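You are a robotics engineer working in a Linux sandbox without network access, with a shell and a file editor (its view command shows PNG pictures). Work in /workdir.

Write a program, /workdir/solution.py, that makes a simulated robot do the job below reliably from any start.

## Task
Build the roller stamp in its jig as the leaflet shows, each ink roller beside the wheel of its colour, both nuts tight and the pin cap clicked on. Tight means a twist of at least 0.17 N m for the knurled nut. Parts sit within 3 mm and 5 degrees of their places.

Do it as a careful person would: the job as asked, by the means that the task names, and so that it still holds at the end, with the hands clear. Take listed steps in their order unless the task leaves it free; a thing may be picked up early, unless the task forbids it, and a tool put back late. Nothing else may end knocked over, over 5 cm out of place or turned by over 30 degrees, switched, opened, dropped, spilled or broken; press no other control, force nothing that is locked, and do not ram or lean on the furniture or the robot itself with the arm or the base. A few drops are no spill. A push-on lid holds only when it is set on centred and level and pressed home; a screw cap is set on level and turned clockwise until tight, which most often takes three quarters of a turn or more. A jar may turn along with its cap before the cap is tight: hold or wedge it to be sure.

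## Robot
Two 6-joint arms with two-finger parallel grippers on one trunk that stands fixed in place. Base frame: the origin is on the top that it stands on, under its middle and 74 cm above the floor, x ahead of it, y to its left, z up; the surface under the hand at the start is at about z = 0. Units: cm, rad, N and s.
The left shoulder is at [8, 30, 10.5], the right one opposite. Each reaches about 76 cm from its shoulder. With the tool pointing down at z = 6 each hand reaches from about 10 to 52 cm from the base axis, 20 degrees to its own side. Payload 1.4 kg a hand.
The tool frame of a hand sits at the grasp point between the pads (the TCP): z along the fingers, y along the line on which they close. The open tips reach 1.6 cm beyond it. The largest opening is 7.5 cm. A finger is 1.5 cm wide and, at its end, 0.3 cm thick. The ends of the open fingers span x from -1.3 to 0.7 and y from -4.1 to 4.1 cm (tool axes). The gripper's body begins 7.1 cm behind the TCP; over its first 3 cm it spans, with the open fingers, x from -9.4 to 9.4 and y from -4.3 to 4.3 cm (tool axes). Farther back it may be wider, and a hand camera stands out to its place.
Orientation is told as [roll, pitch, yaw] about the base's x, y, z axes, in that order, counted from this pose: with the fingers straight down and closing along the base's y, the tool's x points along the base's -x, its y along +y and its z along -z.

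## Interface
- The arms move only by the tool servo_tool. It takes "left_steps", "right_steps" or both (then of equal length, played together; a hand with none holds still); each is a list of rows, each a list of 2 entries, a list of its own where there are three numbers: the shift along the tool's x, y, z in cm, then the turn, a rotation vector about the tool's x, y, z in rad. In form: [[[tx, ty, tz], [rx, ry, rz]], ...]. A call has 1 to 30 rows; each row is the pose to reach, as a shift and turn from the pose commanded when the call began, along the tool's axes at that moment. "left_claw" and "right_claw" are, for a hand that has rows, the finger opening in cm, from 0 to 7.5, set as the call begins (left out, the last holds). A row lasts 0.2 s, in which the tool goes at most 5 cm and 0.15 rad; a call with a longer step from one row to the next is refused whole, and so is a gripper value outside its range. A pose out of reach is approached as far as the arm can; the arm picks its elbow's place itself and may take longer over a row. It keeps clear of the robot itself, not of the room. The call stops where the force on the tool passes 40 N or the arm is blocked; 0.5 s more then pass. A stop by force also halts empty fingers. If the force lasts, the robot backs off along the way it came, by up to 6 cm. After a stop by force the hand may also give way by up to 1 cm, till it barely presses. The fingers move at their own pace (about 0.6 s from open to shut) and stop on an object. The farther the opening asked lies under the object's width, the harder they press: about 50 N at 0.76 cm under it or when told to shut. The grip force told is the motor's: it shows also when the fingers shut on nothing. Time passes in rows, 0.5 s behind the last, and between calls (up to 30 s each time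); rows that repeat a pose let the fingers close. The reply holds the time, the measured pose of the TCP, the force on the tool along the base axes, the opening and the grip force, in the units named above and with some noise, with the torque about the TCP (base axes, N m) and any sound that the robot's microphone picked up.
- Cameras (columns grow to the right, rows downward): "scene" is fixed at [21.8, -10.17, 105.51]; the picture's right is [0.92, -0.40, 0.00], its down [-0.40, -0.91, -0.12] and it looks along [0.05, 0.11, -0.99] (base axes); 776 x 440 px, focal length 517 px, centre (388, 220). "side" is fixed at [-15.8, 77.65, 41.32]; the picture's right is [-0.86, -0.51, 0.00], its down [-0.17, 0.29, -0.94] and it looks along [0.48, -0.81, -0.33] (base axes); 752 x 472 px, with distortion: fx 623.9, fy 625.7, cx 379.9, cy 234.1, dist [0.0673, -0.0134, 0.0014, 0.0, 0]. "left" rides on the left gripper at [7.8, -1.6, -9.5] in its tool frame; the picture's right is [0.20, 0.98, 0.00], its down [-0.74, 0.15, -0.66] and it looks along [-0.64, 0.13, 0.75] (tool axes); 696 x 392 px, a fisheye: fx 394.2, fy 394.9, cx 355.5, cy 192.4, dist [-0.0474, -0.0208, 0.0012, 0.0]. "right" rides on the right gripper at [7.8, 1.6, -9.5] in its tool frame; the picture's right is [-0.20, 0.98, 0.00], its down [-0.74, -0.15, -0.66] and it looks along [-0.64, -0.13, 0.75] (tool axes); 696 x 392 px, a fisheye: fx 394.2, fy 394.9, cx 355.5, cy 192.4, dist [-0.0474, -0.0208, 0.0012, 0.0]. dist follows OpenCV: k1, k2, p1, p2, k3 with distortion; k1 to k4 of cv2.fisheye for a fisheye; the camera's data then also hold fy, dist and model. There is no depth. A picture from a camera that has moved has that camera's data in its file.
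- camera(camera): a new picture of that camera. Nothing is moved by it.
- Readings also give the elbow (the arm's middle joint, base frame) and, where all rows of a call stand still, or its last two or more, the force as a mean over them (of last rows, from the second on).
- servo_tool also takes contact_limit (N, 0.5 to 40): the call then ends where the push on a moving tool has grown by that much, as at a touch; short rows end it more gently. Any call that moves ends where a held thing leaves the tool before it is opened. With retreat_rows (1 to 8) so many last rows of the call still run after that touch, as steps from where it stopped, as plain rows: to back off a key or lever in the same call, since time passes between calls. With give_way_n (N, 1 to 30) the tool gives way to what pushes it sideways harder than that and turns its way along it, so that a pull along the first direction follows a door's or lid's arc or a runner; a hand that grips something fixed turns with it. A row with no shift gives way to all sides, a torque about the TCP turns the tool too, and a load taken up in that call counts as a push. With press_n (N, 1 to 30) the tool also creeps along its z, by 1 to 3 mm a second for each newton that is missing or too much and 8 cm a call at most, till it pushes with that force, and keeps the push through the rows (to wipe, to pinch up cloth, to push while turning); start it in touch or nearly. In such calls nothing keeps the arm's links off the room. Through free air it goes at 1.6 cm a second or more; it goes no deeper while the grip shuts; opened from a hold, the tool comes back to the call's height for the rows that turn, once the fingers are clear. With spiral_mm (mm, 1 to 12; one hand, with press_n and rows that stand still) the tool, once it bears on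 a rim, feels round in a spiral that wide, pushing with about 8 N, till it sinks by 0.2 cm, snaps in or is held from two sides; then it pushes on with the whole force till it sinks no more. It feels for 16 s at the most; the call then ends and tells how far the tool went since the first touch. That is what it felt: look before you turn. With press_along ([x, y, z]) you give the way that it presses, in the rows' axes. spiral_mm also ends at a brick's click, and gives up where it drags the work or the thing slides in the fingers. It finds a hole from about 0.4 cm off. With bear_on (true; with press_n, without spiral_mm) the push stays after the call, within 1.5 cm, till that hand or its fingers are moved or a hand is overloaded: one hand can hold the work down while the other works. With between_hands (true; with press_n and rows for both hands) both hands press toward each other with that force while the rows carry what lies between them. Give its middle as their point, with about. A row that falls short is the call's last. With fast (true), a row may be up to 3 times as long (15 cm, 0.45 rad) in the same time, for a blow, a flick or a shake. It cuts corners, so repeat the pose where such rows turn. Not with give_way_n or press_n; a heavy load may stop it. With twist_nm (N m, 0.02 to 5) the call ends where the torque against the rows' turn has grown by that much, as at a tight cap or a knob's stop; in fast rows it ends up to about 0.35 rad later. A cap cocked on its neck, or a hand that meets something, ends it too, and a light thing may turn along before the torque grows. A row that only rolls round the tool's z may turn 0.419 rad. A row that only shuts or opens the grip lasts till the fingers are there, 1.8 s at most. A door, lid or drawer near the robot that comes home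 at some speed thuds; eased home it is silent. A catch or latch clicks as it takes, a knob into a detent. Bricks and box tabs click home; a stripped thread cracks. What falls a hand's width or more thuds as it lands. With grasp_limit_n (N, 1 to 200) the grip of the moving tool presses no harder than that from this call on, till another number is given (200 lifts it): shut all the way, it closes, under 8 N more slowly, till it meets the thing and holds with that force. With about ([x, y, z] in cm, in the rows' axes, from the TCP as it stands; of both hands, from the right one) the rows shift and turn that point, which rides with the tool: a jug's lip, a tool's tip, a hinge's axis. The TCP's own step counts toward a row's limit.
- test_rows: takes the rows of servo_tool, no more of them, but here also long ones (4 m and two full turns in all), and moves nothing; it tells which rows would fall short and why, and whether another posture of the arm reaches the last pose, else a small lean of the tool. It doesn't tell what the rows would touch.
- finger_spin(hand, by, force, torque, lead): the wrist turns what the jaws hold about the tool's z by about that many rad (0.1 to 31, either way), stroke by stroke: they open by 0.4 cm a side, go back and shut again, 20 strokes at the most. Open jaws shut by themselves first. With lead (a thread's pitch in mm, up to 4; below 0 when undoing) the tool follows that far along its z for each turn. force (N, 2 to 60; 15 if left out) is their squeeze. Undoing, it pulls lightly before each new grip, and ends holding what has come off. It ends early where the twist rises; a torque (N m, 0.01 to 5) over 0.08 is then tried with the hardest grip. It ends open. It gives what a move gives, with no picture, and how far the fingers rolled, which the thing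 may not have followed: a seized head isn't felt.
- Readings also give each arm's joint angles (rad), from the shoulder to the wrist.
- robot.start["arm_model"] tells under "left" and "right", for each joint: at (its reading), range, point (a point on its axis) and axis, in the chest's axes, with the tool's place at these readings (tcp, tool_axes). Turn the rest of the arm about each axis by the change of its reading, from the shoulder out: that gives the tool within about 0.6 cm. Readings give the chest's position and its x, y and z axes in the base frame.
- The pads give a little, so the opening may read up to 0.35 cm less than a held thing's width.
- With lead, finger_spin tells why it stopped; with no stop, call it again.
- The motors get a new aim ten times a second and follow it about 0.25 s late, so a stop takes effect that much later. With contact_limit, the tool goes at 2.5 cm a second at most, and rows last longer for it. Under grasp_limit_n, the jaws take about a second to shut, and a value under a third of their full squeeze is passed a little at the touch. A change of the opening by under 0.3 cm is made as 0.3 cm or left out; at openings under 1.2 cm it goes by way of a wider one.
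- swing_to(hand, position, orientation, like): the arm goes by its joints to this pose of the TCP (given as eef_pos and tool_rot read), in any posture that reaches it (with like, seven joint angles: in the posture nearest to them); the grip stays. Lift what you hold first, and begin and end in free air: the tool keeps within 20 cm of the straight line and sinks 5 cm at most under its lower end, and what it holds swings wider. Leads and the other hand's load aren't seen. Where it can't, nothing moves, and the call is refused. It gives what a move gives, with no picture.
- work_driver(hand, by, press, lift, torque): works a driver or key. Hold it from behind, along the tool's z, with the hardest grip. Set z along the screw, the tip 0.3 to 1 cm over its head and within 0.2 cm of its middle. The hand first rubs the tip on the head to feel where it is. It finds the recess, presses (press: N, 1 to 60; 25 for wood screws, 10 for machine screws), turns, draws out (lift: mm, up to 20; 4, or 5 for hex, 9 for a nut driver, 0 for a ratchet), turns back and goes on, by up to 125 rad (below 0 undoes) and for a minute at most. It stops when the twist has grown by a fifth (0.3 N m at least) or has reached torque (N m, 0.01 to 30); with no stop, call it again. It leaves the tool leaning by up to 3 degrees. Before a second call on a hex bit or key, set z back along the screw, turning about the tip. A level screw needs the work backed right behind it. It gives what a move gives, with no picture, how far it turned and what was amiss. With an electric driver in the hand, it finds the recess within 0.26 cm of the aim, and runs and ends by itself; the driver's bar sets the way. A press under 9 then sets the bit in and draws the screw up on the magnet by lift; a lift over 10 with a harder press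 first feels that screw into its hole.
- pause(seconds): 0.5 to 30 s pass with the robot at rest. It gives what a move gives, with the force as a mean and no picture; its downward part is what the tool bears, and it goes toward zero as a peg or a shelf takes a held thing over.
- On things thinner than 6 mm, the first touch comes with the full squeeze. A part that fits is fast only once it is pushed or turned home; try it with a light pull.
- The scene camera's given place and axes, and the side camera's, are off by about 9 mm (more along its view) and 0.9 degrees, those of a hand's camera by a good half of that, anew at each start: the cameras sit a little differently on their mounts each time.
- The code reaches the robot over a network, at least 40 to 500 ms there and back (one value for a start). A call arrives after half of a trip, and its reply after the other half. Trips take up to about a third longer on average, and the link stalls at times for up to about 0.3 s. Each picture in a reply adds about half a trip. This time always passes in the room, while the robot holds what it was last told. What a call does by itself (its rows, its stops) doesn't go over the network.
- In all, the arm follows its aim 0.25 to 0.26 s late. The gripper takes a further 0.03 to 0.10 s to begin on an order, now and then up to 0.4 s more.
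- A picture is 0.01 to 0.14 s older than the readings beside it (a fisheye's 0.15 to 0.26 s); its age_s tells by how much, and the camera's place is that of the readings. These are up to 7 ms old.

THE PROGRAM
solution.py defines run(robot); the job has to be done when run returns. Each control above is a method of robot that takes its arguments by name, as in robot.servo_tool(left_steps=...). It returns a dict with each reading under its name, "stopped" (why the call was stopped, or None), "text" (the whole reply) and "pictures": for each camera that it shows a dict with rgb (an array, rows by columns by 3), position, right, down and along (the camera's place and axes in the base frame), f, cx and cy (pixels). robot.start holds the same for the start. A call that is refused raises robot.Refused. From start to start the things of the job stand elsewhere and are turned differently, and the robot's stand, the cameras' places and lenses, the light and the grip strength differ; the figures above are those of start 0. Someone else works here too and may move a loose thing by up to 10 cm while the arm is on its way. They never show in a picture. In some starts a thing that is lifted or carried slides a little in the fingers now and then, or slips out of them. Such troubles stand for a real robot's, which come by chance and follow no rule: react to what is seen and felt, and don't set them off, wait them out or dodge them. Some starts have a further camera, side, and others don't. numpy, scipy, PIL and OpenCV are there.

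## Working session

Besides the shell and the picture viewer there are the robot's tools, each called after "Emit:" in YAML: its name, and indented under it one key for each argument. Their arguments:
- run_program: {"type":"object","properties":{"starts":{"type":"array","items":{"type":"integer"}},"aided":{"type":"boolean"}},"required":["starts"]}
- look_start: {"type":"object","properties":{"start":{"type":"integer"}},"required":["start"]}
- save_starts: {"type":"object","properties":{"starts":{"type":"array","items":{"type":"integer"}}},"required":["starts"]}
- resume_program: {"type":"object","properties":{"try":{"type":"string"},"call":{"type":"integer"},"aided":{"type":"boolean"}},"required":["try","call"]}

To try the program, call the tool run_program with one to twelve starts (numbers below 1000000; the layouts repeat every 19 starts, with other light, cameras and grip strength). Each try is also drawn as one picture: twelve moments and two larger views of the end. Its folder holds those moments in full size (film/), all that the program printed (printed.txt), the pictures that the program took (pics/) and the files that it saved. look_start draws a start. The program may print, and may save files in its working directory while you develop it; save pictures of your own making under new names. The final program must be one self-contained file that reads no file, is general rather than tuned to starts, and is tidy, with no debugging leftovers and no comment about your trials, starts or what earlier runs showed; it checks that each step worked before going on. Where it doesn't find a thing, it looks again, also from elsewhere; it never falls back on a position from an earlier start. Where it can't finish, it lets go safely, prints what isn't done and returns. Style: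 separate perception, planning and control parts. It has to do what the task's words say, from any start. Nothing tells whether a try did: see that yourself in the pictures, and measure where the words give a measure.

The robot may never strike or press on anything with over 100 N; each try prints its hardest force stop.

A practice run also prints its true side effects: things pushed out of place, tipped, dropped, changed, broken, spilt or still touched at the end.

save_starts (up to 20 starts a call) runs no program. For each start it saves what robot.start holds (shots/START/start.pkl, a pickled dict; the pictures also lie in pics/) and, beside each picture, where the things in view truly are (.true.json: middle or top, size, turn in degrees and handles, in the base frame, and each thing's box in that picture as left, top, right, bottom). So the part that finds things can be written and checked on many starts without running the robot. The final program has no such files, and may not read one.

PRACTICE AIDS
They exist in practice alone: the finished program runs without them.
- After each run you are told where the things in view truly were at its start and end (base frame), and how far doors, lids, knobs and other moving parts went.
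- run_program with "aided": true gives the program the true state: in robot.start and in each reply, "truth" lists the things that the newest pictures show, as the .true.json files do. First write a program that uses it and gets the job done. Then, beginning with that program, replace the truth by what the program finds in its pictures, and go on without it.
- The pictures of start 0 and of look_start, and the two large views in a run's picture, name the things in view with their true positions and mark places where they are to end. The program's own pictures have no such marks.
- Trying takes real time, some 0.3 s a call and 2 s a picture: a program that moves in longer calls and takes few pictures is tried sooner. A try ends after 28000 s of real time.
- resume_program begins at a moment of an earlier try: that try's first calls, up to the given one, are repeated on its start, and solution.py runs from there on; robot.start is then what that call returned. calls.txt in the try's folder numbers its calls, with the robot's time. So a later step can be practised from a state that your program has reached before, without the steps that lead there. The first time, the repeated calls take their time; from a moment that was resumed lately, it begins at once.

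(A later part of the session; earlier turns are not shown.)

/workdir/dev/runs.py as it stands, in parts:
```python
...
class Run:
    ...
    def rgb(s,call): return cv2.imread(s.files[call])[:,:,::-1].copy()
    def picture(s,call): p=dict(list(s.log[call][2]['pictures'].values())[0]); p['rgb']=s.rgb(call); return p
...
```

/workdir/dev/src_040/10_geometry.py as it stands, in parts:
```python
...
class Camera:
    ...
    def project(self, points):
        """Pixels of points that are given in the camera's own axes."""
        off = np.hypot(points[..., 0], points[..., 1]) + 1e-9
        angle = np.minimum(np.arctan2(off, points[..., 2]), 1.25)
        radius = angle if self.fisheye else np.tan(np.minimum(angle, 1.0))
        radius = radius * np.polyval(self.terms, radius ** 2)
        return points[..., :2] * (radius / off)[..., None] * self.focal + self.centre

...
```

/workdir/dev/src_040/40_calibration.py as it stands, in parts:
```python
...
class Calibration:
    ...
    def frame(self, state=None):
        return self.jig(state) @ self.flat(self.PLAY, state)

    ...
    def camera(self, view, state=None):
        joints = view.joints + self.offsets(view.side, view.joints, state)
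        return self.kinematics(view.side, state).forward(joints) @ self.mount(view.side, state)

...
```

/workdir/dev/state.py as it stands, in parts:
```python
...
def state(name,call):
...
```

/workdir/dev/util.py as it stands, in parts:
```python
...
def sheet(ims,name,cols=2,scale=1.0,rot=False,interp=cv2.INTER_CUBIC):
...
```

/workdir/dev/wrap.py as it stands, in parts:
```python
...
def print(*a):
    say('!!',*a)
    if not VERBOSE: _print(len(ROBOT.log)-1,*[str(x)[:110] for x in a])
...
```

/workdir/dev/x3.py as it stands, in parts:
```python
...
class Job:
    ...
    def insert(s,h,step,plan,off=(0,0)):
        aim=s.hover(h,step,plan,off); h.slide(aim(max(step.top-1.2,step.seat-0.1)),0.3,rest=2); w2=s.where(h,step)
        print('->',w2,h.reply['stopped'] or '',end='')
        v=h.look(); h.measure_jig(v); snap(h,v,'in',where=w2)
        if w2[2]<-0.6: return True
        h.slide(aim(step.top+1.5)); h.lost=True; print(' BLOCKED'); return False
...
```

```bash
cd /workdir; cat > dev/t_diff.py <<'E'
import sys; sys.path.insert(0,'/workdir/dev')
from state import *
from util import sheet
name=sys.argv[1]; R,G,job=state(name,int(sys.argv[2]))
cs=[c for c in R.files if 'scene' in R.files[c]][-4:]
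print(cs)
v=G['View'](R.picture(cs[0])); v.pose=job.scene_pose
p=G['apply'](G['inverse'](v.pose)@job.calibration.frame(),np.array([[0,0,6.]]))
u=v.camera.project(p)[0].astype(int); print(u)
ims=[cv2.resize(R.rgb(c)[u[1]-60:u[1]+60,u[0]-40:u[0]+40],None,fx=5,fy=5,interpolation=cv2.INTER_CUBIC) for c in cs]
d=[np.clip(128+2*(ims[k+1].astype(int)-ims[k]),0,255).astype(np.uint8) for k in range(len(ims)-1)]
sheet(ims+d+[d[0]*0],'/tmp/a.png',4)
E
python dev/t_diff.py 040_start77782 600; cat src/50_planning.py | sed -n 1,291p | grep -n "def \|^class " ; cat src/30_edges.py
```

```text
[520, 550, 750, 916]
[413 209]
10:def hand_spheres(side, width):
24:def load_spheres(shape, held):
33:def clearance(kinematics, joints, spheres, obstacles, floor=True, enough=3.0):
51:def hand_axes(tilt, yaw):
56:def hold(shape, tilt, yaw):
62:def grasp(part, tilt, yaw):
67:def headroom(shape):
72:def raised(tool, rise, slant=0.0):
77:def column_room(kinematics, tools, rises, spheres, obstacles, slant=0.0):
88:def tightness(room, gap, least=0.1):
94:def tilts(shape):
99:def tilt_cost(shape, tilt):
110:def hidden_share(part, eyes, obstacles):
120:def plan_picks(kinematics, side, tilt, part, obstacles, tried=()):
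144:def plan_first_look(kinematics, pick, obstacles):
152:def plan_places(kinematics, side, tool, step, frame, obstacles):
173:class Planner:
178:    def __init__(self, table, step):
183:    def place_cost(self, side, tilt, yaw=0.0):
189:    def picks(self, part, leaving):
195:    def through(self, pick):
199:    def relays(self, picks, spots):
209:    def choose(self, spots):
223:    def regrasp(self):
228:def plan_spots(table, view, shape, count=6):
243:def first_clear(kinematics, side, tools, obstacles):
249:def plan_jig_views(kinematics, side, jig, obstacles):
261:def plan_lookouts(kinematics, side, obstacles):
271:def joint_path(corners, step=0.08):
277:def route(kinematics, start, goal, spheres, obstacles):
# ======================================================================================
# Perception: pictures, and fitting the outlines of known shapes to them
# ======================================================================================

EDGE_NOISE = 1.5


class View:
    """A picture with its camera's best known pose; `tones` are brightness and two colour axes."""

    def __init__(self, picture):
        self.camera = Camera(picture)
        self.pose = self.camera.told
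        self.rgb = picture["rgb"].astype(np.float32)
        self.linear = 255 * (self.rgb / 255) ** 2.2
        logs = np.log(self.rgb + 12.0)
        tones = np.dstack([logs.mean(-1), logs[..., 0] - logs[..., 1], logs[..., 1] - logs[..., 2]])
        usual = tones[::4, ::4].reshape(-1, 3)
        usual = usual[usual[:, 0] > np.percentile(usual[:, 0], 45)]
        self.tones = tones - np.median(usual, axis=0)
        self.spread_slants = {}

    @cached_property
    def slants(self):
        """For eight directions, how clearly each pixel lies on an edge that runs across it."""
        tones = cv2.GaussianBlur(self.tones, (0, 0), 0.9) * np.float32([1.0, 1.3, 1.3])
        dx, dy = (cv2.Sobel(tones, -1, k, 1 - k, scale=1 / 8) for k in (1, 0))
        steep = [np.linalg.norm(dx * np.cos(a) + dy * np.sin(a), axis=2) for a in np.arange(8, dtype=np.float32) * np.pi / 8]
        clear = np.maximum(steep - 1.5 * np.roll(steep, 4, axis=0) - 0.006, 0)
        return clear / (clear + 0.025)

    def slants_within(self, reach):
        """The same for edges up to `reach` px away, less what clutter gives in every direction."""
        if reach not in self.spread_slants:
            maps = np.array([cv2.GaussianBlur(cv2.dilate(slant, disc(reach - 1)), (0, 0), reach / 2) for slant in self.slants])
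            self.spread_slants[reach] = np.pad(maps - 0.7 * maps.mean(0), ((0, 0), (1, 1), (1, 1)))
        return self.spread_slants[reach]

    def pixels(self, points):
        return self.camera.project(apply(inverse(self.pose), points))

    def ground(self, pixels, height):
        """Where the rays through pixels come down to a height."""
        rays = self.camera.rays(pixels) @ self.pose[:3, :3].T
        reach = (height - self.pose[2, 3]) / np.minimum(rays[..., 2], -1e-3)
        return self.pose[:3, 3] + rays * reach[..., None]


def sample(image, pixels):
    """The image at a grid (rows by columns by 2) of pixels."""
    pixels = pixels.astype(np.float32)
    return cv2.remap(image, pixels[..., 0], pixels[..., 1], cv2.INTER_CUBIC, borderMode=cv2.BORDER_REPLICATE)


def nearest_solid(solids, rays):
    """For each ray, the index of the first solid that it meets (-1: none) and the distance."""
    depths = np.array([solid.depth(rays) for solid in solids] or [np.full(len(rays), np.inf)])
    return np.where(np.isfinite(depths.min(0)), depths.argmin(0), -1), depths.min(0)


Edges = namedtuple("Edges", "points pixels normals contrast owner")


def contrast_filter(inside, outside):
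    """Weights on the tones that give 1 for the step between two materials; zeros if it is unsure."""
    pair = MATERIALS[inside], MATERIALS[outside]
    step = np.subtract(pair[1].tones, pair[0].tones)
    weights = step / sum(np.square([side.light_spread, side.hue_spread, side.hue_spread]) for side in pair)
    return weights / (weights @ step) if weights @ step > 2.0 else np.zeros(3)


def visible_edges(camera, solids, spacing, room=2.0):
    """The outline points of the traced solids (in the camera's axes) that show against something else."""
    outlines = [(k, *solid.outline(spacing / camera.focal[0])) for k, solid in enumerate(solids) if solid.traced]
    owner = np.concatenate([np.full(len(points), k) for k, points, _ in outlines])
    points, outward = (np.concatenate([outline[i] for outline in outlines]) for i in (1, 2))
    pixels = camera.project(points)
    keep = camera.shows(pixels, 3.0) & (points[:, 2] > 0.5)
    owner, points, outward, pixels = owner[keep], points[keep], outward[keep], pixels[keep]
    along = unit(camera.project(points + 0.01 * np.cross(unit(points), outward)) - pixels)
    normals = along[:, ::-1] * [1, -1]
    normals *= np.sign(np.sum(normals * (camera.project(points + 0.01 * outward) - pixels), 1))[:, None]
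    probes = pixels + normals * np.array([-room, -0.4, 0.4, room])[:, None, None]
    hit, depth = (a.reshape(4, -1) for a in nearest_solid(solids, camera.rays(probes.reshape(-1, 2))))
    seen = np.array([solid.material for solid in solids] + ["table"])[hit]
    keep = (hit[1] == owner) & (seen[0] == seen[1]) & (seen[2] == seen[3]) & (seen[1] != seen[2])
    keep &= (depth[2] > np.linalg.norm(points, axis=1) - 0.25) & (seen[2] != "any")
    pairs = list(zip(seen[1][keep], seen[2][keep]))
    filters = {pair: contrast_filter(*pair) for pair in set(pairs)}
    contrast = np.array([filters[pair] for pair in pairs]).reshape(-1, 3)
    return Edges(points[keep], pixels[keep], normals[keep], contrast, owner[keep])


def find_edges(view, edges, reach):
    """How far along its normal each edge is seen (px), and whether it is seen at all."""
    offsets = np.arange(-np.ceil(reach) - 3, np.ceil(reach) + 3.1, 0.5)
    grid = edges.pixels[:, None] + edges.normals[:, None] * offsets[:, None]
    beside = edges.normals[:, None, ::-1] * [1, -1]
    tones = sum(sample(view.tones, grid + k * beside) for k in (-1, 0, 1)) / 3
    colours = sum(sample(view.linear, grid + k * beside) for k in (-1, 0, 1)) / 3
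    slope = 6 * ndimage.gaussian_filter1d(tones, 1.6, axis=1, order=1)
    strength = np.where(edges.contrast.any(1)[:, None], np.einsum("nsc,nc->ns", slope, edges.contrast),
                        np.linalg.norm(slope, axis=2) / 0.4)
    peaks = (strength >= np.roll(strength, 1, 1)) & (strength >= np.roll(strength, -1, 1)) & (np.abs(offsets) <= reach)
    score = np.where(peaks, np.minimum(strength, 1.2) * np.exp(-0.5 * (offsets / reach) ** 2), 0.0)
    best, rows = np.clip(score.argmax(1), 5, len(offsets) - 6), np.arange(len(score))[:, None]
    window = best[:, None] + np.arange(-4, 5)
    profile = colours[rows, window]
    across = profile[:, -3:].mean(1) - profile[:, :3].mean(1)
    rise = np.maximum(np.einsum("nsc,nc->ns", np.diff(profile, axis=1), across), 0.0) ** 2 + 1e-6
    found = np.sum(rise * (offsets[window][:, :-1] + 0.25), 1) / rise.sum(1)
    return found, (score.max(1) > 0.2) & view.camera.shows(edges.pixels + edges.normals * found[:, None], 2.0)


def search_edges(view, trace, size):
    """The x, of `size` standard normal numbers, that lays an outline best on the picture's edges.

    trace(x) gives the normals of the outline near x, and its pixels as a function of x.
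    """
    random = np.random.default_rng(0)
    swarm, best = 1.2 * random.normal(size=(min(6000, 30 * 4 ** size), size)), np.zeros(size)
    for reach in (7, 4, 2):
        normals, pixels_at = trace(best)
        if len(normals) < 8:
            break
        keep = np.unique(np.linspace(0, len(normals) - 1, 220).astype(int))
        slope = jacobian(pixels_at, best)[keep]
        origin = pixels_at(best)[keep] - slope @ best + 1.5
        slant = np.round(np.arctan2(*normals[keep].T[::-1]) * 8 / np.pi).astype(int) % 8
        stiffness = np.eye(size) + np.einsum("nki,nkj->ij", slope, slope) / len(keep) / reach ** 2
        for scatter in (0.7, 0.4, 0.2):
            pixels = origin + (swarm @ slope.reshape(-1, size).T).reshape(len(swarm), -1, 2)
            column, row = np.moveaxis(np.clip(pixels, 0, view.camera.size + 1).astype(int), -1, 0)
            scores = 100 * view.slants_within(reach)[slant, row, column].mean(1) - np.sum(swarm ** 2, 1) / 2
            leaders = swarm[np.argsort(-scores)[:len(swarm) // 40 + 10]]
            steps = random.normal(size=(min(len(swarm), 1500), size)) @ np.linalg.inv(np.linalg.cholesky(stiffness))
            best, swarm = leaders[0], np.vstack([leaders, leaders[random.integers(len(leaders), size=len(steps))] + scatter * steps])
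    return best


Fit = namedtuple("Fit", "x information support count")


def fit_outline(view, bodies, placing, size, fixed=()):
    """Finds the x, of `size` standard normal numbers, for which some bodies match the picture.

    Each body is a list of solids, and placing(x) gives their poses in the camera's axes; `fixed`
    solids are in these axes already. `support` is the matched share of `count` outline points.
    """
    body_of = np.repeat(np.arange(len(bodies)), [len(body) for body in bodies])

    def outline(x, spacing):
        frames = placing(x)
        solids = [solid for body, frame in zip(bodies, frames) for solid in moved(body, frame)]
        edges = visible_edges(view.camera, solids + list(fixed), spacing)

        def pixels_at(other):
            shifts = (np.array(placing(other)) @ np.linalg.inv(frames))[body_of[edges.owner]]
            return view.camera.project(np.einsum("nij,nj->ni", shifts[:, :3, :3], edges.points) + shifts[:, :3, 3])

        return edges, pixels_at

    def trace(x):
        edges, pixels_at = outline(x, 4.0)
        return edges.normals, pixels_at

    x = search_edges(view, trace, size)
    for reach in (4.0, 2.5, 2.0):
        edges, pixels_at = outline(x, 2.5)
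        if len(edges.points) < 8:
            return Fit(x, np.zeros((size, size)), 0.0, 0)
        found, seen = find_edges(view, edges, reach)
        slope, start = np.einsum("nk,nki->ni", edges.normals, jacobian(pixels_at, x)), x
        for scale in np.geomspace(reach, max(0.35, reach / 5), 5):
            miss = slope @ (x - start) - found
            weights = seen / (1 + (miss / scale) ** 2) ** 2 / EDGE_NOISE ** 2
            information = slope.T @ (slope * weights[:, None])
            x = x - np.linalg.solve(information + np.eye(size), slope.T @ (weights * miss) + x)
    return Fit(x, information, float(np.mean(seen & (np.abs(slope @ (x - start) - found) < 0.9))), len(found))
```

View /tmp/a.png

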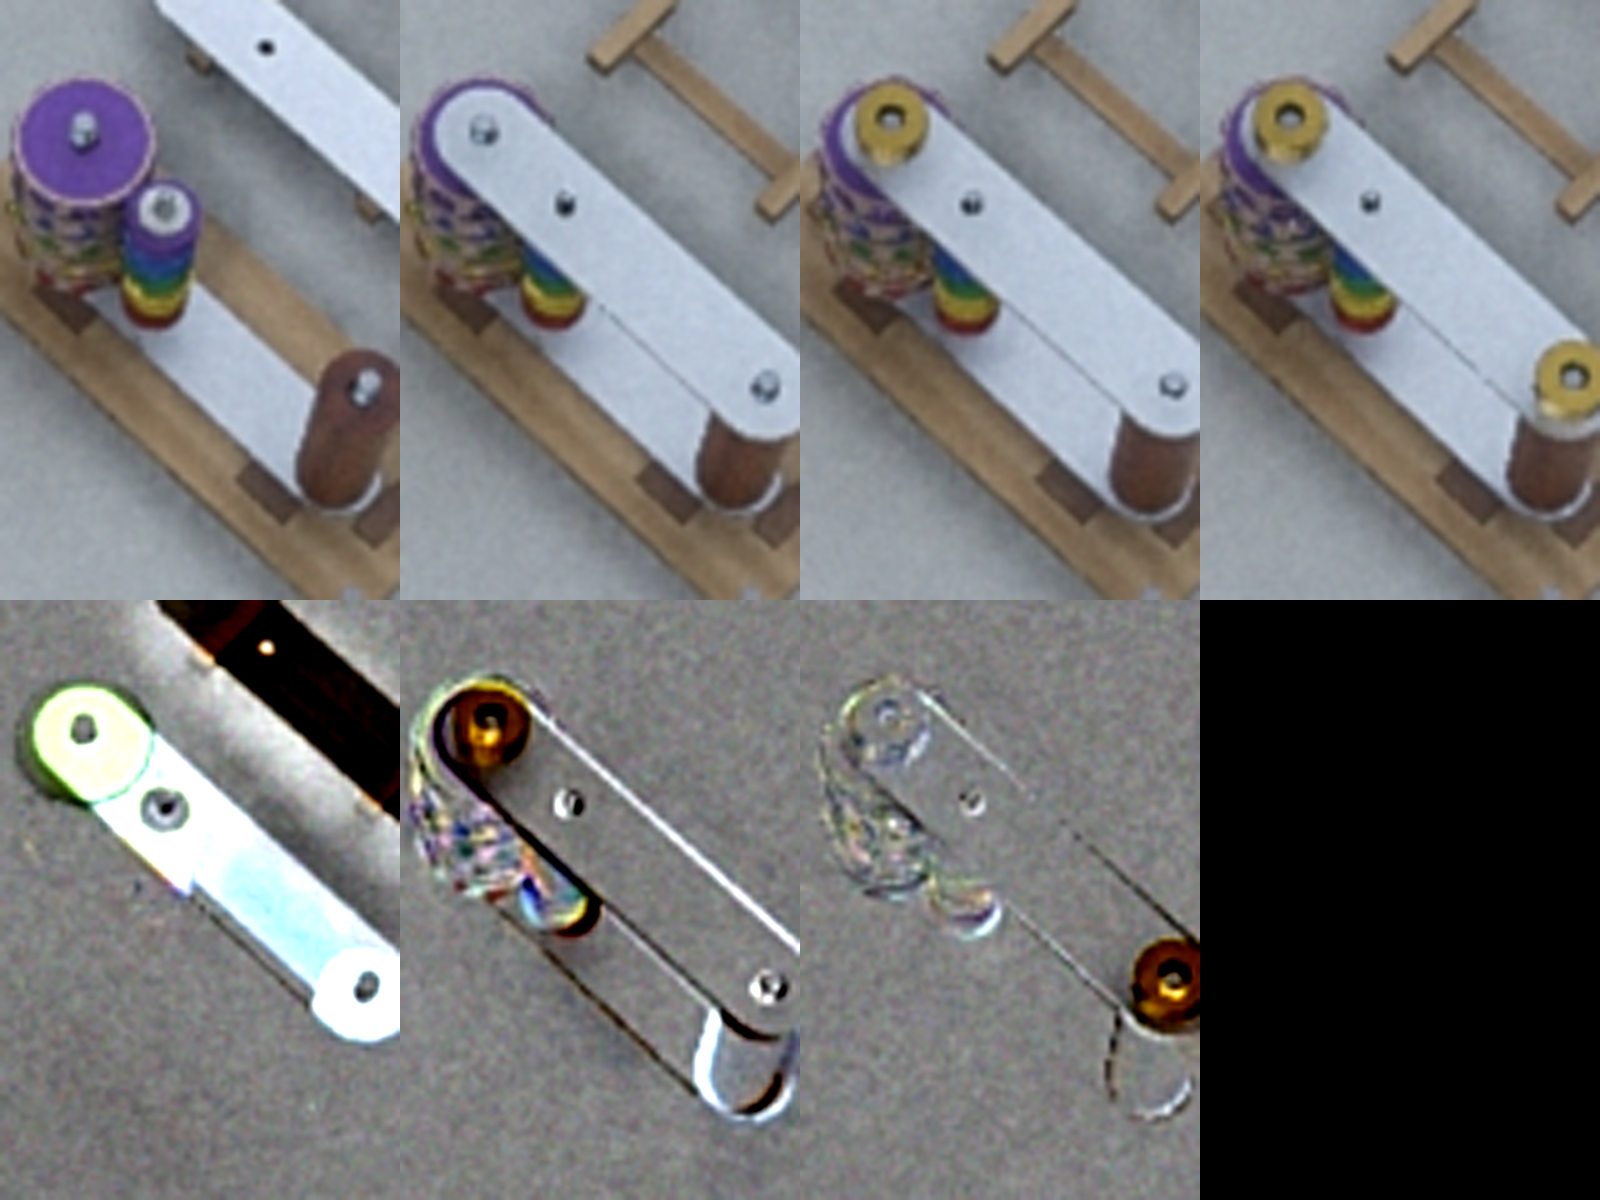

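```bash
cd /workdir; cat src/50_planning.py src/45_table.py
```

```text
# ======================================================================================
# Planning: where the hand has room, how to hold each part, and how to get there
# ======================================================================================

TILTS = (0.0, 0.1, 0.2, 0.32, 0.45, 0.6, -0.25, -0.45, -0.6)
YAWS = np.linspace(-np.pi, np.pi, 36, endpoint=False)


@lru_cache(maxsize=None)
def hand_spheres(side, width):
    """Middles and radii of spheres that fill the gripper and its camera, in the tool's axes."""
    sections, spheres = np.array(FINGER).T, []
    for z in (1.45, 1.1, 0.6, 0.0, -0.7, -1.4, -2.2, -3.1, -4.1, -5.2):
        front, back, inner, outer = (np.interp(-z, -sections[0], values) for values in sections[1:])
        radius = (outer - inner) / 2
        spheres += [(x, sign * (width / 2 + inner + radius), z, radius)
                    for x in np.linspace(back + radius, front - radius, 4 if z > 0.5 else 6) for sign in (-1, 1)]
    spheres += [(x, y, -7.5, 1.3) for x in np.linspace(-8.1, -0.5, 5) for y in np.linspace(-3.3, 3.3, 5)]
    camera = camera_mount(side)[:3, 3]
    spheres += [(*(camera + [0.5, 0, -0.5]), 2.3)] + [(x, camera[1] * x / 8, -11.2, 1.2) for x in (0.0, 2.0, 4.0)]
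    return np.array(spheres + [(-4.4, 0, z, 3.3) for z in (-11.0, -14.5)])


def load_spheres(shape, held):
    """Spheres round a part that sits in the tool's axes at `held`."""
    middles = [(0, y, z) for y in ((-6.2, -3.1, 0, 3.1, 6.2) if shape is PLATE else (0,))
               for z in np.arange(0.3, shape.height, 1.5)]
    radius = min(shape.radius, 0.8)
    ring = (shape.radius - radius) * rot(YAWS[::6, None] * UP)[:, 0]
    return np.array([(*point, radius) for middle in middles for point in apply(held, ring + middle)])


def clearance(kinematics, joints, spheres, obstacles, floor=True, enough=3.0):
    """For each row of joint angles, the least gap between the arm and the obstacles."""
    tool, hinges = kinematics.chain(joints)
    links = np.linspace(hinges[:, 1], hinges[:, 2], 5, axis=1)
    points = np.concatenate([spheres[:, :3] @ tool[:, :3, :3].transpose(0, 2, 1) + tool[:, None, :3, 3],
                             links, hinges[:, 3:]], 1)
    radii = np.broadcast_to(np.r_[spheres[:, 3], np.full(6, 4.8)], points.shape[:2])
    gaps = np.minimum(points[..., 2] - radii, enough) if floor else np.full(radii.shape, enough)
    low, high = points - (radii + enough)[..., None], points + (radii + enough)[..., None]
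    for solid in obstacles:
        least, most = solid.corners.min(0), solid.corners.max(0)
        rows = np.flatnonzero(np.all((low.min(1) < most) & (high.max(1) > least), axis=-1))
        row, column = np.nonzero(np.all((low[rows] < most) & (high[rows] > least), axis=-1))
        near = rows[row], column
        gaps[near] = np.minimum(gaps[near], solid.distance(points[near]) - radii[near])
    return gaps.min(1)


def hand_axes(tilt, yaw):
    """The tool's axes; `tilt` points the fingers away from the camera."""
    return rot(UP * yaw) @ rot([0, -tilt, 0]) @ TOOL_DOWN


def hold(shape, tilt, yaw):
    """The tool's pose on a part, in the part's frame."""
    axes = hand_axes(tilt, yaw)
    return pose(UP * (shape.pinch + 0.6 * np.sin(abs(tilt))) - axes @ TIP, axes)


def grasp(part, tilt, yaw):
    """The tool's pose on a loose part, with the fingertips kept off the table."""
    return shifted(part.pose @ hold(part.shape, tilt, yaw), UP * max(0.0, 0.03 - part.pose[2, 3] - part.shape.pinch))


def headroom(shape):
    """How far above its grasp the hand is clear of a part."""
    return max(shape.height - shape.pinch, 1.6)


def raised(tool, rise, slant=0.0):
    """A tool pose higher up; with a slant also shifted to its camera's side, by that share of the rise."""
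    return shifted(tool, rise * (UP + slant * unit(tool[:3, 0] * [1, 1, 0])))


def column_room(kinematics, tools, rises, spheres, obstacles, slant=0.0):
    """For each tool pose and rise: the joints' room to their limits, and the gap to the obstacles."""
    joints, room = (a.reshape(len(tools), len(rises), -1) for a in
                    kinematics.solve(np.array([raised(tool, rise, slant) for tool in tools for rise in rises])))
    gaps = np.zeros(room.shape[:2])
    reached = room[..., 0] > 0
    if reached.any():
        gaps[reached] = clearance(kinematics, joints[reached], spheres, obstacles, floor=False, enough=2.0)
    return room[..., 0], gaps


def tightness(room, gap, least=0.1):
    """A cost that grows as a joint nears its limit or the hand nears something; inf if it's too near."""
    cost = (0.06 / np.maximum(room, 0.01)) ** 2 + (0.5 / np.maximum(gap, 0.1)) ** 2 + 200 * np.maximum(0.1 - gap, 0)
    return np.where((room > 0.035) & (gap > least), cost, np.inf)


def tilts(shape):
    """The tilts at which a part may be held; only over the tall grip has the camera room for steep ones."""
    return TILTS + (0.75, -0.75) * (shape is GRIP)


def tilt_cost(shape, tilt):
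    """Upright is best. Tilted back, the camera looks down too steeply to tell heights well;
    tilted far forward, it doesn't see the top of the tall grip."""
    return 4.0 * abs(tilt) + 3.0 * (tilt < 0) + 4.0 * (shape is GRIP and tilt > 0.4)


Pick = namedtuple("Pick", "cost side tilt yaw slant opening part")
Place = namedtuple("Place", "cost yaw release sweep")
COST = attrgetter("cost")


def hidden_share(part, eyes, obstacles):
    """How much of a part's top is hidden from each of some points."""
    shares = np.zeros(len(eyes))
    for way in ((1, 0, 0), (0, 1, 0), (-1, 0, 0), (0, -1, 0)):
        point = apply(part.pose, 0.7 * part.shape.radius * np.array(way) + UP * part.shape.height)
        _, depth = nearest_solid(moved(obstacles, pose(-point)), unit(eyes - point))
        shares += (depth < np.linalg.norm(eyes - point, axis=1)) / 4
    return shares


def plan_picks(kinematics, side, tilt, part, obstacles, tried=()):
    """The ways to take a part off the table, or to set it down there; ways like those tried cost more.
    Beside an arm's foot the hand may come in at a slant."""
    shape = part.shape
    yaws = np.array([-np.pi / 2, np.pi / 2]) if shape is PLATE else YAWS
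    tools = np.array([grasp(part, tilt, yaw) for yaw in yaws])
    rises = np.r_[0.0, 0.7, 1.5, np.linspace(2.5, headroom(shape) + 3.0, 3)]
    obstacles = [solid for solid in obstacles if solid not in GUARDS and solid.distance(part.pose[:3, 3]) < 35]
    extras = 8.0 * hidden_share(part, (tools @ camera_mount(side))[:, :3, 3] + UP * 2.0, obstacles)
    for old in tried:
        if old.side == side and old.part.shape is shape and apart(old.part.pose, part.pose) < 2.0:
            extras += 15 * np.exp(-(wrap(yaws - old.yaw) / 0.5) ** 2 - ((tilt - old.tilt) / 0.3) ** 2)
    cornered = min(guard.distance(part.pose[:3, 3]) for guard in GUARDS) < shape.radius + 2.0
    picks = []
    for (margin, extra), slant in product(((0.8, 0.0), (0.35, 2.0)), (0.0, -1.0)[:1 + cornered]):
        opening = 2 * (shape.radius + margin)
        room, gaps = column_room(kinematics, tools, rises, hand_spheres(side, opening), obstacles, slant)
        leeway = column_room(kinematics, tools, rises, hand_spheres(side, opening), GUARDS, slant)[1].min(1)
        costs = tightness(room.min(1), gaps.min(1), -0.15) + extras + extra + 2 * abs(slant)
        costs += np.where(leeway > -0.2, 10 * np.maximum(1.4 - leeway, 0), np.inf)
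        picks += [Pick(cost, side, tilt, yaw, slant, opening, part) for cost, yaw in zip(costs, yaws) if np.isfinite(cost)]
    return sorted(picks, key=COST)


def plan_first_look(kinematics, pick, obstacles):
    """A tool pose over a pick; for a tall part it stands back, so that the camera sees all of it."""
    shape = pick.part.shape
    tool = raised(grasp(pick.part, pick.tilt, pick.yaw), headroom(shape) + 3.0, pick.slant)
    back = unit(tool[:3, 0] * [1, 1, 0]) * shape.height * (shape is GRIP)
    return (first_clear(kinematics, pick.side, [shifted(tool, back * share) for share in (0.5, 0.3)], obstacles) + [tool])[0]


def plan_places(kinematics, side, tool, step, frame, obstacles):
    """The ways to lead a part down its rod with the tool at a pose in the part's frame. Each has the
    part's yaw, the height at which the hand has to let go, and how far it can turn a nut from there."""
    shape = step.shape
    yaws = np.zeros(1) if shape is PLATE else YAWS
    tools = np.array([frame @ flat_pose(0, step.y, yaw) @ tool for yaw in yaws])
    heights = np.r_[step.top + 1.5, np.linspace(step.top, step.seat, int((step.top - step.seat) / 0.7) + 2)]
    above = [solid for solid in obstacles if solid.corners[:, 2].max() > step.seat + shape.pinch + 0.05]
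    width = 2 * shape.radius + (1.6 if shape is NUT else 0.3)
    room, gaps = column_room(kinematics, tools, heights, hand_spheres(side, width), above)
    room, gaps = np.minimum.accumulate(room, 1), np.minimum.accumulate(gaps, 1)
    costs = tightness(room, gaps) + 0.3 * (heights - step.seat) + np.maximum(heights - step.seat - 4.0, 0) * 3
    costs[:, heights > max(step.top - 1.3, step.seat + 0.01)] = np.inf
    releases, costs, sweeps = heights[costs.argmin(1)], costs.min(1), np.zeros(len(yaws))
    if shape is NUT:
        free = np.cumprod([np.roll(costs < 2.5, k) for k in range(len(yaws))], axis=0)
        sweeps = (free.sum(0) - 1) * 2 * np.pi / len(yaws)
        costs = np.where(sweeps > 0.6, costs + 8 / np.maximum(sweeps, 0.1), np.inf)
    return sorted(Place(*values) for values in zip(costs, yaws, releases, sweeps) if np.isfinite(values[0]))


class Planner:
    """Chooses the hand, the part and the grasp for a step."""

    DOUBT_COST, FAIR_COST = 40.0, 20.0

    def __init__(self, table, step):
        self.table, self.step = table, step
        self.arms = {side: table.calibration.kinematics(side) for side in SIDES}
        self.place_cost = lru_cache(maxsize=None)(self.place_cost)

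    def place_cost(self, side, tilt, yaw=0.0):
        obstacles = self.table.obstacles(side, self.table.parts(self.step.shape))
        places = plan_places(self.arms[side], side, hold(self.step.shape, tilt, yaw), self.step,
                             self.table.calibration.frame(), obstacles)
        return (places[0].cost if places else np.inf) + tilt_cost(self.step.shape, tilt)

    def picks(self, part, leaving):
        """The best way to take a part for each hand and tilt; for the plate also for each side of it."""
        obstacles, count = {side: self.table.obstacles(side, [leaving]) for side in SIDES}, 4 if part.shape is PLATE else 1
        return [pick for side, tilt in product(SIDES, tilts(part.shape))
                for pick in plan_picks(self.arms[side], side, tilt, part, obstacles[side], self.table.tried)[:count]]

    def through(self, pick):
        """A pick with the cost of the placing that follows it."""
        return pick._replace(cost=pick.cost + self.place_cost(pick.side, pick.tilt, pick.yaw * (pick.part.shape is PLATE)))

    def relays(self, picks, spots):
        """For some spots on the table: a pick, and a way to set that part down there for a better grasp."""
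        part = picks[0].part
        for spot in spots:
            ways = self.picks(part._replace(pose=flat_pose(*spot[:2], heading(self.table.calibration.jig()))), part)
            onward = min((self.through(way).cost for way in ways), default=np.inf)
            for pick, way in product(picks, ways):
                if (pick.side, pick.tilt) == (way.side, way.tilt) and (part.shape is not PLATE or pick.yaw == way.yaw):
                    yield pick._replace(cost=pick.cost + way.cost + tilt_cost(part.shape, pick.tilt) + onward + 10), way

    def choose(self, spots):
        """The best pick, and where to set the part down if it can't go to its rod with that grasp."""
        options = []
        parts = sorted((part for part in self.table.parts(self.step.shape) if part.score > 0.6), key=self.table.credit, reverse=True)
        for part in parts:
            doubt = self.DOUBT_COST * (self.table.credit(parts[0]) - self.table.credit(part))
            if doubt < min((pick.cost for pick, _ in options), default=np.inf):
                picks = [pick._replace(cost=pick.cost + doubt) for pick in self.picks(part, part)]
                options += [(self.through(pick), None) for pick in picks]
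                if picks and min(pick.cost for pick, _ in options) > self.FAIR_COST:
                    options += self.relays(picks, spots)
        options = [option for option in options if np.isfinite(option[0].cost)]
        return min(options, key=lambda option: option[0].cost, default=(None, None))

    def regrasp(self):
        """The best hand and tilt for a part that is on its rod."""
        return min(product(SIDES, TILTS), key=lambda way: self.place_cost(*way))


def plan_spots(table, view, shape, count=6):
    """Bare spots on the table before the jig, well apart from each other, where both hands may reach."""
    jig = table.calibration.jig()[:3, 3]
    places = np.array(list(product(np.arange(12, jig[0] + 6, 2.0), np.arange(-24, 24.1, 2.0), [0.0])))
    size = np.abs(shape.hull.corners[:, :2]).max()
    gaps = np.min([solid.distance(places + UP * 0.3) for solid in table.obstacles()], axis=0) - size
    merits = np.minimum(gaps, 6.0) - 0.25 * np.linalg.norm(places - [24.0, jig[1] / 3, 0.0], axis=1)
    merits[(gaps < 1.0) | ~find_bare_spots(view, places, size + 0.5)] = -np.inf
    spots = []
    while len(spots) < count and np.isfinite(merits.max()):
        spots.append(places[merits.argmax()])
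        merits[np.linalg.norm(places - spots[-1], axis=1) < 5.0] = -np.inf
    return spots


def first_clear(kinematics, side, tools, obstacles):
    """The first of some tool poses that the arm reaches with room to spare, as a list of one or none."""
    room, gaps = column_room(kinematics, tools, [0.0], hand_spheres(side, 7.5), obstacles)
    return [tool for tool, fits in zip(tools, (room[:, 0] > 0.08) & (gaps[:, 0] > 1.5)) if fits][:1]


def plan_jig_views(kinematics, side, jig, obstacles):
    """Tool poses from which the hand's camera sees the jig, from several sides."""
    dx, dy, _ = jig[:3, 3] - kinematics.base
    views = []
    for turn, lead in ((0.0, 0.65), (0.8, 0.55), (-0.8, 0.55), (0.0, 0.45)):
        tools = [flat_pose(*jig[:2, 3], np.arctan2(dy, dx) + turn * share)
                 @ pose((-(height - 5) * np.tan(lead + tilt), 0, height), hand_axes(tilt, 0)) @ pose(-camera_mount(side)[:3, 3])
                 for share, height, tilt in product((1.0, 0.7, 0.4), (27, 24), TILTS[:5])]
        views += first_clear(kinematics, side, tools, obstacles)
    return views


def plan_lookouts(kinematics, side, obstacles):
    """Tool poses from which the hand's camera sees the table round the arm."""
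    views = []
    for swing, reach in ((-0.2, 14), (-0.2, 32), (0.4, 32), (0.4, 14), (1.0, 14), (1.0, 32)):
        tools = [flat_pose(*kinematics.base[:2], kinematics.hand * swing) @ pose((reach, 0, 19), hand_axes(tilt, 0))
                 for tilt in (-0.2, *TILTS[:6])]
        views += first_clear(kinematics, side, tools, obstacles)
    return views


def joint_path(corners, step=0.08):
    """Rows of joint angles, at most a step apart, along straight lines through some corners."""
    legs = [np.linspace(a, b, int(np.abs(b - a).max() / step) + 2)[1:] for a, b in zip(corners, corners[1:]) if (a != b).any()]
    return np.vstack(legs or corners[-1:])


def route(kinematics, start, goal, spheres, obstacles):
    """Rows of joint angles from start to goal: the shortest of some arches that keeps clear."""
    lifts = np.array([[0, 0, 0, 0, 0, 0], [0, -0.12, -0.03, 0, 0, 0], [0, -0.3, 0.05, -0.05, 0, 0], [0, -0.6, 0.3, -0.15, 0, 0]])
    ends = clearance(kinematics, np.array([start, goal]), spheres, obstacles)
    options = []
    for up, down in product(lifts, lifts):
        corners = [start, *np.clip([start + up, goal + down], *(kinematics.limits + [0.05, -0.05]).T), goal]
        path = joint_path(corners, 0.03)
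        along = np.cumsum(np.linalg.norm(np.diff(kinematics.forward(np.vstack([start, path]))[:, :3, 3], axis=0), axis=1))
        wanted = np.minimum(np.minimum(ends[0] + 0.2 * along, ends[1] + 0.2 * (along[-1] - along)) - 0.3, 2.5)
        lack = max(0.0, (wanted - clearance(kinematics, path, spheres, obstacles)).max())
        options.append((200 * lack + along[-1], len(options), corners))
        if not lack and len(options) == 1:
            break
    return joint_path(min(options)[2])
class Table:
    """What is known to stand where: the jig with the steps built so far, the leaflet, the loose parts."""

    def __init__(self, calibration):
        self.calibration = calibration
        self.parked = {side: arm_solids(calibration.nominal[side], PARKED) for side in SIDES}
        self.leaflet = self.bars = None
        self.loose, self.built, self.doubted, self.tried = [], [], [], []
        self.taken = 0

    def stamp(self, without=None):
        """The frame and what is built on it, in its own axes."""
        return FRAME + [solid for step in self.built if step is not without
                        for solid in moved(step.shape.mounted, pose((0, step.y, step.seat)))]

    def fixtures(self):
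        placed = ((LEAFLET, self.leaflet), (BARS, self.bars))
        return STAND + [solid for solids, frame in placed if frame is not None for solid in moved(solids, frame)]

    def neighbours(self):
        return moved(NEIGHBOURS, pose(self.calibration.jig()[:3, 3]))

    def hulls(self, without=()):
        """Hulls of the sightings that are sure, and of the best others as far as such parts are left."""
        left, hulls = Counter(step.shape for step in STEPS[self.taken:]), []
        left.subtract(part.shape for part in without)
        for part in sorted(self.loose, key=self.credit, reverse=True):
            if all(part is not other for other in without) and (left[part.shape] > 0 or self.credit(part) > 0.9):
                hulls.append(part.shape.hull.moved(part.pose))
                left[part.shape] -= 1
        return hulls

    def structures(self):
        """All but the loose parts, as it looks."""
        return (moved(BOARD, self.calibration.jig(), False) + moved(self.stamp(), self.calibration.frame(), False)
                + self.fixtures())

    def obstacles(self, side=None, without=()):
        """What one hand, or both, have to keep clear of."""
        built = [step.shape.hull.moved(pose((0, step.y, step.seat))) for step in self.built]
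        arms = [solid for other in SIDES if other != side for solid in self.parked[other]]
        return (moved(BOARD + FRAME + built, self.calibration.frame()) + self.fixtures() + self.neighbours()
                + self.hulls(without) + TRUNK + GUARDS + arms)

    def parts(self, shape):
        return [part for part in self.loose if part.shape is shape]

    def needed(self):
        return list(dict.fromkeys(step.shape for step in STEPS[len(self.built):]))

    def lacks(self, shapes):
        """Whether one of these shapes is still needed and not surely known to lie about."""
        return any(all(self.credit(part) < 0.7 for part in self.parts(shape)) for shape in shapes if shape in self.needed())

    def credit(self, part):
        """A sighting's score, less for each time that a closer look there came to nothing."""
        return part.score - 0.15 * sum(other.shape is part.shape and apart(other.pose, part.pose) < 2 for other in self.doubted)

    def keep(self, sightings):
        """Settles which sightings to believe. Where two shapes fit a place about equally well, the one of which
        enough are better seen elsewhere gives way."""
        left, best = Counter(step.shape for step in STEPS[len(self.built):]), distinct(sightings)

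        def merit(part):
            better = sum(other.shape is part.shape and not rivals(other, part) and self.credit(other) > self.credit(part)
                         for other in best)
            return part.score - 0.12 * (better >= left[part.shape])

        self.loose = [part for part in distinct(sightings, merit) if part.score > 0.35]

    def replace(self, part, *others):
        self.loose = [other for other in self.loose if other is not part] + list(others)

    def survey(self, view, robot_solids):
        """Takes in the loose parts that a picture shows and returns them; those that it lacks lose credit."""
        self.taken = len(self.built)
        shapes, around = self.needed(), self.structures() + robot_solids
        seen = self.survey_plate(view, around) if PLATE in shapes else []
        around = self.structures() + robot_solids
        plates = [solid for part in seen or self.parts(PLATE) for solid in moved(PLATE.solids, part.pose)]
        seen += [part._replace(score=part.score - 0.15 * (not stands_free(part, self.neighbours())))
                 for part in find_round_parts(view, [shape for shape in shapes if shape is not PLATE], around + plates)]
        before = [[part for part in self.parts(new.shape) if rivals(part, new)] for new in seen]
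        seen = [new._replace(score=max([new.score] + [0.98 * part.score for part in same])) for new, same in zip(seen, before)]
        missed = [part for part in self.loose if part.shape in shapes and not any(part is other for other in chain(*before))]
        gone = [is_gone(view, part, around if part.shape is PLATE else around + plates) for part in missed]
        self.keep(seen + [part._replace(score=part.score * (0.6 if lacking else 0.98)) for part, lacking in zip(missed, gone)])
        return [part for part in self.loose if any(part is new for new in seen)]

    def survey_plate(self, view, around):
        """The side plate if it shows: on its bars where it's first seen, and on the table anywhere else."""
        seen = find_plate(view, around)[:1]
        if seen and self.bars is None:
            self.bars = flat_pose(*seen[0].pose[:2, 3], heading(seen[0].pose))
        return [part._replace(pose=shifted(part.pose, -UP * PLATE_REST * (apart(part.pose, self.bars) > 2.5))) for part in seen]
```

```bash
cd /workdir; sed -n 1,110p src/10_geometry.py; grep -n "def fit_camera" -A14 src/35_finding.py; grep -n "def presence" -A32 src/35_finding.py; cat dev/sub.py
```

```text
# ======================================================================================
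# Geometry: poses are 4 x 4 matrices, lengths are in cm
# ======================================================================================

UP = np.array([0.0, 0.0, 1.0])
TOOL_DOWN = np.diag([-1.0, 1.0, -1.0])


def rot(vector):
    return Rotation.from_rotvec(vector).as_matrix()


def rot_log(matrix):
    return Rotation.from_matrix(matrix).as_rotvec()


def pose(position=(0, 0, 0), axes=None):
    out = np.eye(4)
    out[:3, 3] = position
    if axes is not None:
        out[:3, :3] = axes
    return out


def flat_pose(x, y, yaw=0.0, z=0.0):
    return pose((x, y, z), rot([0, 0, yaw]))


def small_pose(step):
    """The pose for a shift (first three numbers) and a rotation vector (last three)."""
    return pose(step[:3], rot(step[3:6]))


def pose_step(origin, target):
    """The shift and turn, in the axes of `origin`, that lead to `target`."""
    relative = inverse(origin) @ target
    return np.r_[relative[:3, 3], rot_log(relative[:3, :3])]


def inverse(frame):
    return pose(-frame[:3, :3].T @ frame[:3, 3], frame[:3, :3].T)


def apply(frame, points):
    return np.asarray(points, float) @ frame[:3, :3].T + frame[:3, 3]


def shifted(frame, shift):
    return pose(frame[:3, 3] + shift, frame[:3, :3])


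def unit(vectors):
    return vectors / (np.linalg.norm(vectors, axis=-1, keepdims=True) + 1e-12)


def apart(frame, other):
    """The level distance between two poses."""
    return np.linalg.norm(frame[:2, 3] - other[:2, 3])


def heading(frame):
    return np.arctan2(frame[1, 0], frame[0, 0])


def wrap(angle):
    return (angle + np.pi) % (2 * np.pi) - np.pi


def jacobian(function, x, step=1e-4):
    base = function(x)
    return np.stack([(function(x + step * e) - base) / step for e in np.eye(len(x))], -1)


class Kinematics:
    """Closed-form kinematics of one arm, for single poses or stacks of them."""

    JOINTS = [0, 1, 3, 4, 5, 6]
    SQUARE = np.array([0, 0, np.pi / 2, np.pi / 2, np.pi / 2, 0])

    def __init__(self, start, side):
        model = start["arm_model"][side]
        self.limits = np.array(model["range"])[self.JOINTS]
        points = np.array(model["point"] + [model["tcp"]])[self.JOINTS + [7]]
        points = points + np.round(start["chest position"], 1)
        axes = unit(np.array(model["axis"])[self.JOINTS])
        for j, turn in enumerate(self.SQUARE - np.array(model["at"])[self.JOINTS]):
            spin = rot(axes[j] * turn)
            points[j + 1:] = (points[j + 1:] - points[j]) @ spin.T + points[j]
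            axes[j + 1:] = axes[j + 1:] @ spin.T
        self.hand = np.sign(axes[0, 2])
        self.base = np.r_[points[0, :2], 0.0]
        wrist = np.array([points[5, 0], points[5, 1], points[4, 2]])
        self.links = np.diff([self.base, *points[1:4], wrist], axis=0) * [1, 0, 1]
        self.tool = TOOL_DOWN @ (points[6] - wrist) * [1, 0, 1]
        self.stand = np.eye(4)

    def displaced(self, step):
        """The same arm, shifted and leaning a little about its foot."""
        other = copy(self)
        other.stand = pose(self.base) @ small_pose(step) @ pose(-self.base)
        return other

    def chain(self, q):
        """The tool's pose, and the points of shoulder, elbow, wrist pitch and wrist centre."""
        q = np.asarray(q, float) - self.SQUARE
        swing = self.hand * q[..., 0]
        pitch = np.cumsum(q[..., :4] * [0, 1, 1, 1], axis=-1)
        out = np.cumsum(np.cos(pitch) * self.links[:, 0] + np.sin(pitch) * self.links[:, 2], -1)
        high = np.cumsum(np.cos(pitch) * self.links[:, 2] - np.sin(pitch) * self.links[:, 0], -1)
        points = self.base + np.stack([out * np.cos(swing)[..., None], out * np.sin(swing)[..., None], high], -1)
224:def fit_camera(view, solids):
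225-    """The pose of a fixed camera, from solids whose places are known; as told if they don't show."""
226-    spread = np.array([1.0, 1.0, 1.5, 0.016, 0.016, 0.016])
227-    fit = fit_outline(view, [solids], lambda x: [inverse(view.camera.told @ small_pose(x * spread))], 6)
228-    return view.camera.told @ small_pose(fit.x * spread * (fit.support > 0.6))
229-
230-
231-def fit_load(view, shape, held, mount, fixed):
232-    """The pose of a part in the tool's axes, where it was last known at `held` but may have slid or
233-    swung since, and how well the picture supports that. If too little of it could show, it stays as known."""
234-    pinch, down = pose((0, 0, TIP[2] - 0.5)), -held[:3, 2]
235-
236-    def attempt(drop, spread):
237-        def at(x):
238-            return pinch @ small_pose(x * spread) @ inverse(pinch) @ shifted(held, down * drop)
79:def presence(view, solids, around):
80-    """How much better the picture fits with these solids than without (-1 to 1); None if they wouldn't show."""
81-    pixels, _ = window(view, solids)
82-    (there, hit), (gone, _) = (expected_tones(view, things, pixels) for things in ([*solids, *around], around))
83-    telling = (hit >= 0) & (hit < len(solids)) & np.isfinite(there + gone).all(-1) & view.camera.shows(pixels)
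84-    if telling.sum() < 35:
85-        return None
86-    seen = sample(view.tones, pixels)[telling]
87-    near, far = (np.linalg.norm((tones[telling] - seen) * TONE_WEIGHTS, axis=1).mean() for tones in (there, gone))
88-    return (far - near) / (far + near)
89-
90-
91-def in_sight(view, points, around):
92-    """Whether points within the robot's reach show in the picture, from above and past the solids around."""
93-    local = apply(inverse(view.pose), points)
94-    _, depth = nearest_solid(moved(around, inverse(view.pose)), unit(local))
95-    near = (np.hypot(points[:, 0] - 6, np.abs(points[:, 1]) - 30) < 62) & (unit(points - view.pose[:3, 3])[:, 2] < -0.42)
96-    return near & view.camera.shows(view.camera.project(local)) & (depth > np.linalg.norm(local, axis=1))
97-
98-
99-def sight(view, shape, middle, around):
100-    """The best match for an upright round part whose middle is near a point."""
101-    for slack in (0.27, 0.08):
102-        score, shift = resemblance(view, moved(shape.solids, flat_pose(*middle[:2])), around, slack)
103-        middle = view.ground(view.pixels(middle) + shift, middle[2])
104-        if score < 0.45:
105-            break
106-    return Sighting(shape, flat_pose(*middle[:2]), score)
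107-
108-
109-def find_round_parts(view, shapes, around, step=0.2):
110-    """Upright round parts that the picture seems to show; `around` are solids known to be there.
111-    Patches of a part's material are tried in turn, first those that stand most alone."""
def sub(f,a,b,n=1):
    import glob
    f=glob.glob('/workdir/src/'+f+'*')[0]
    s=open(f).read(); assert s.count(a)>=1,(f,a); assert n==0 or s.count(a)==n,(f,a,s.count(a)); open(f,'w').write(s.replace(a,b))
def between(f,a,b,new):
    import glob
    f=glob.glob('/workdir/src/'+f+'*')[0]
    s=open(f).read(); i=s.index(a); j=s.index(b,i) if b else len(s); open(f,'w').write(s[:i]+new+s[j:])
```

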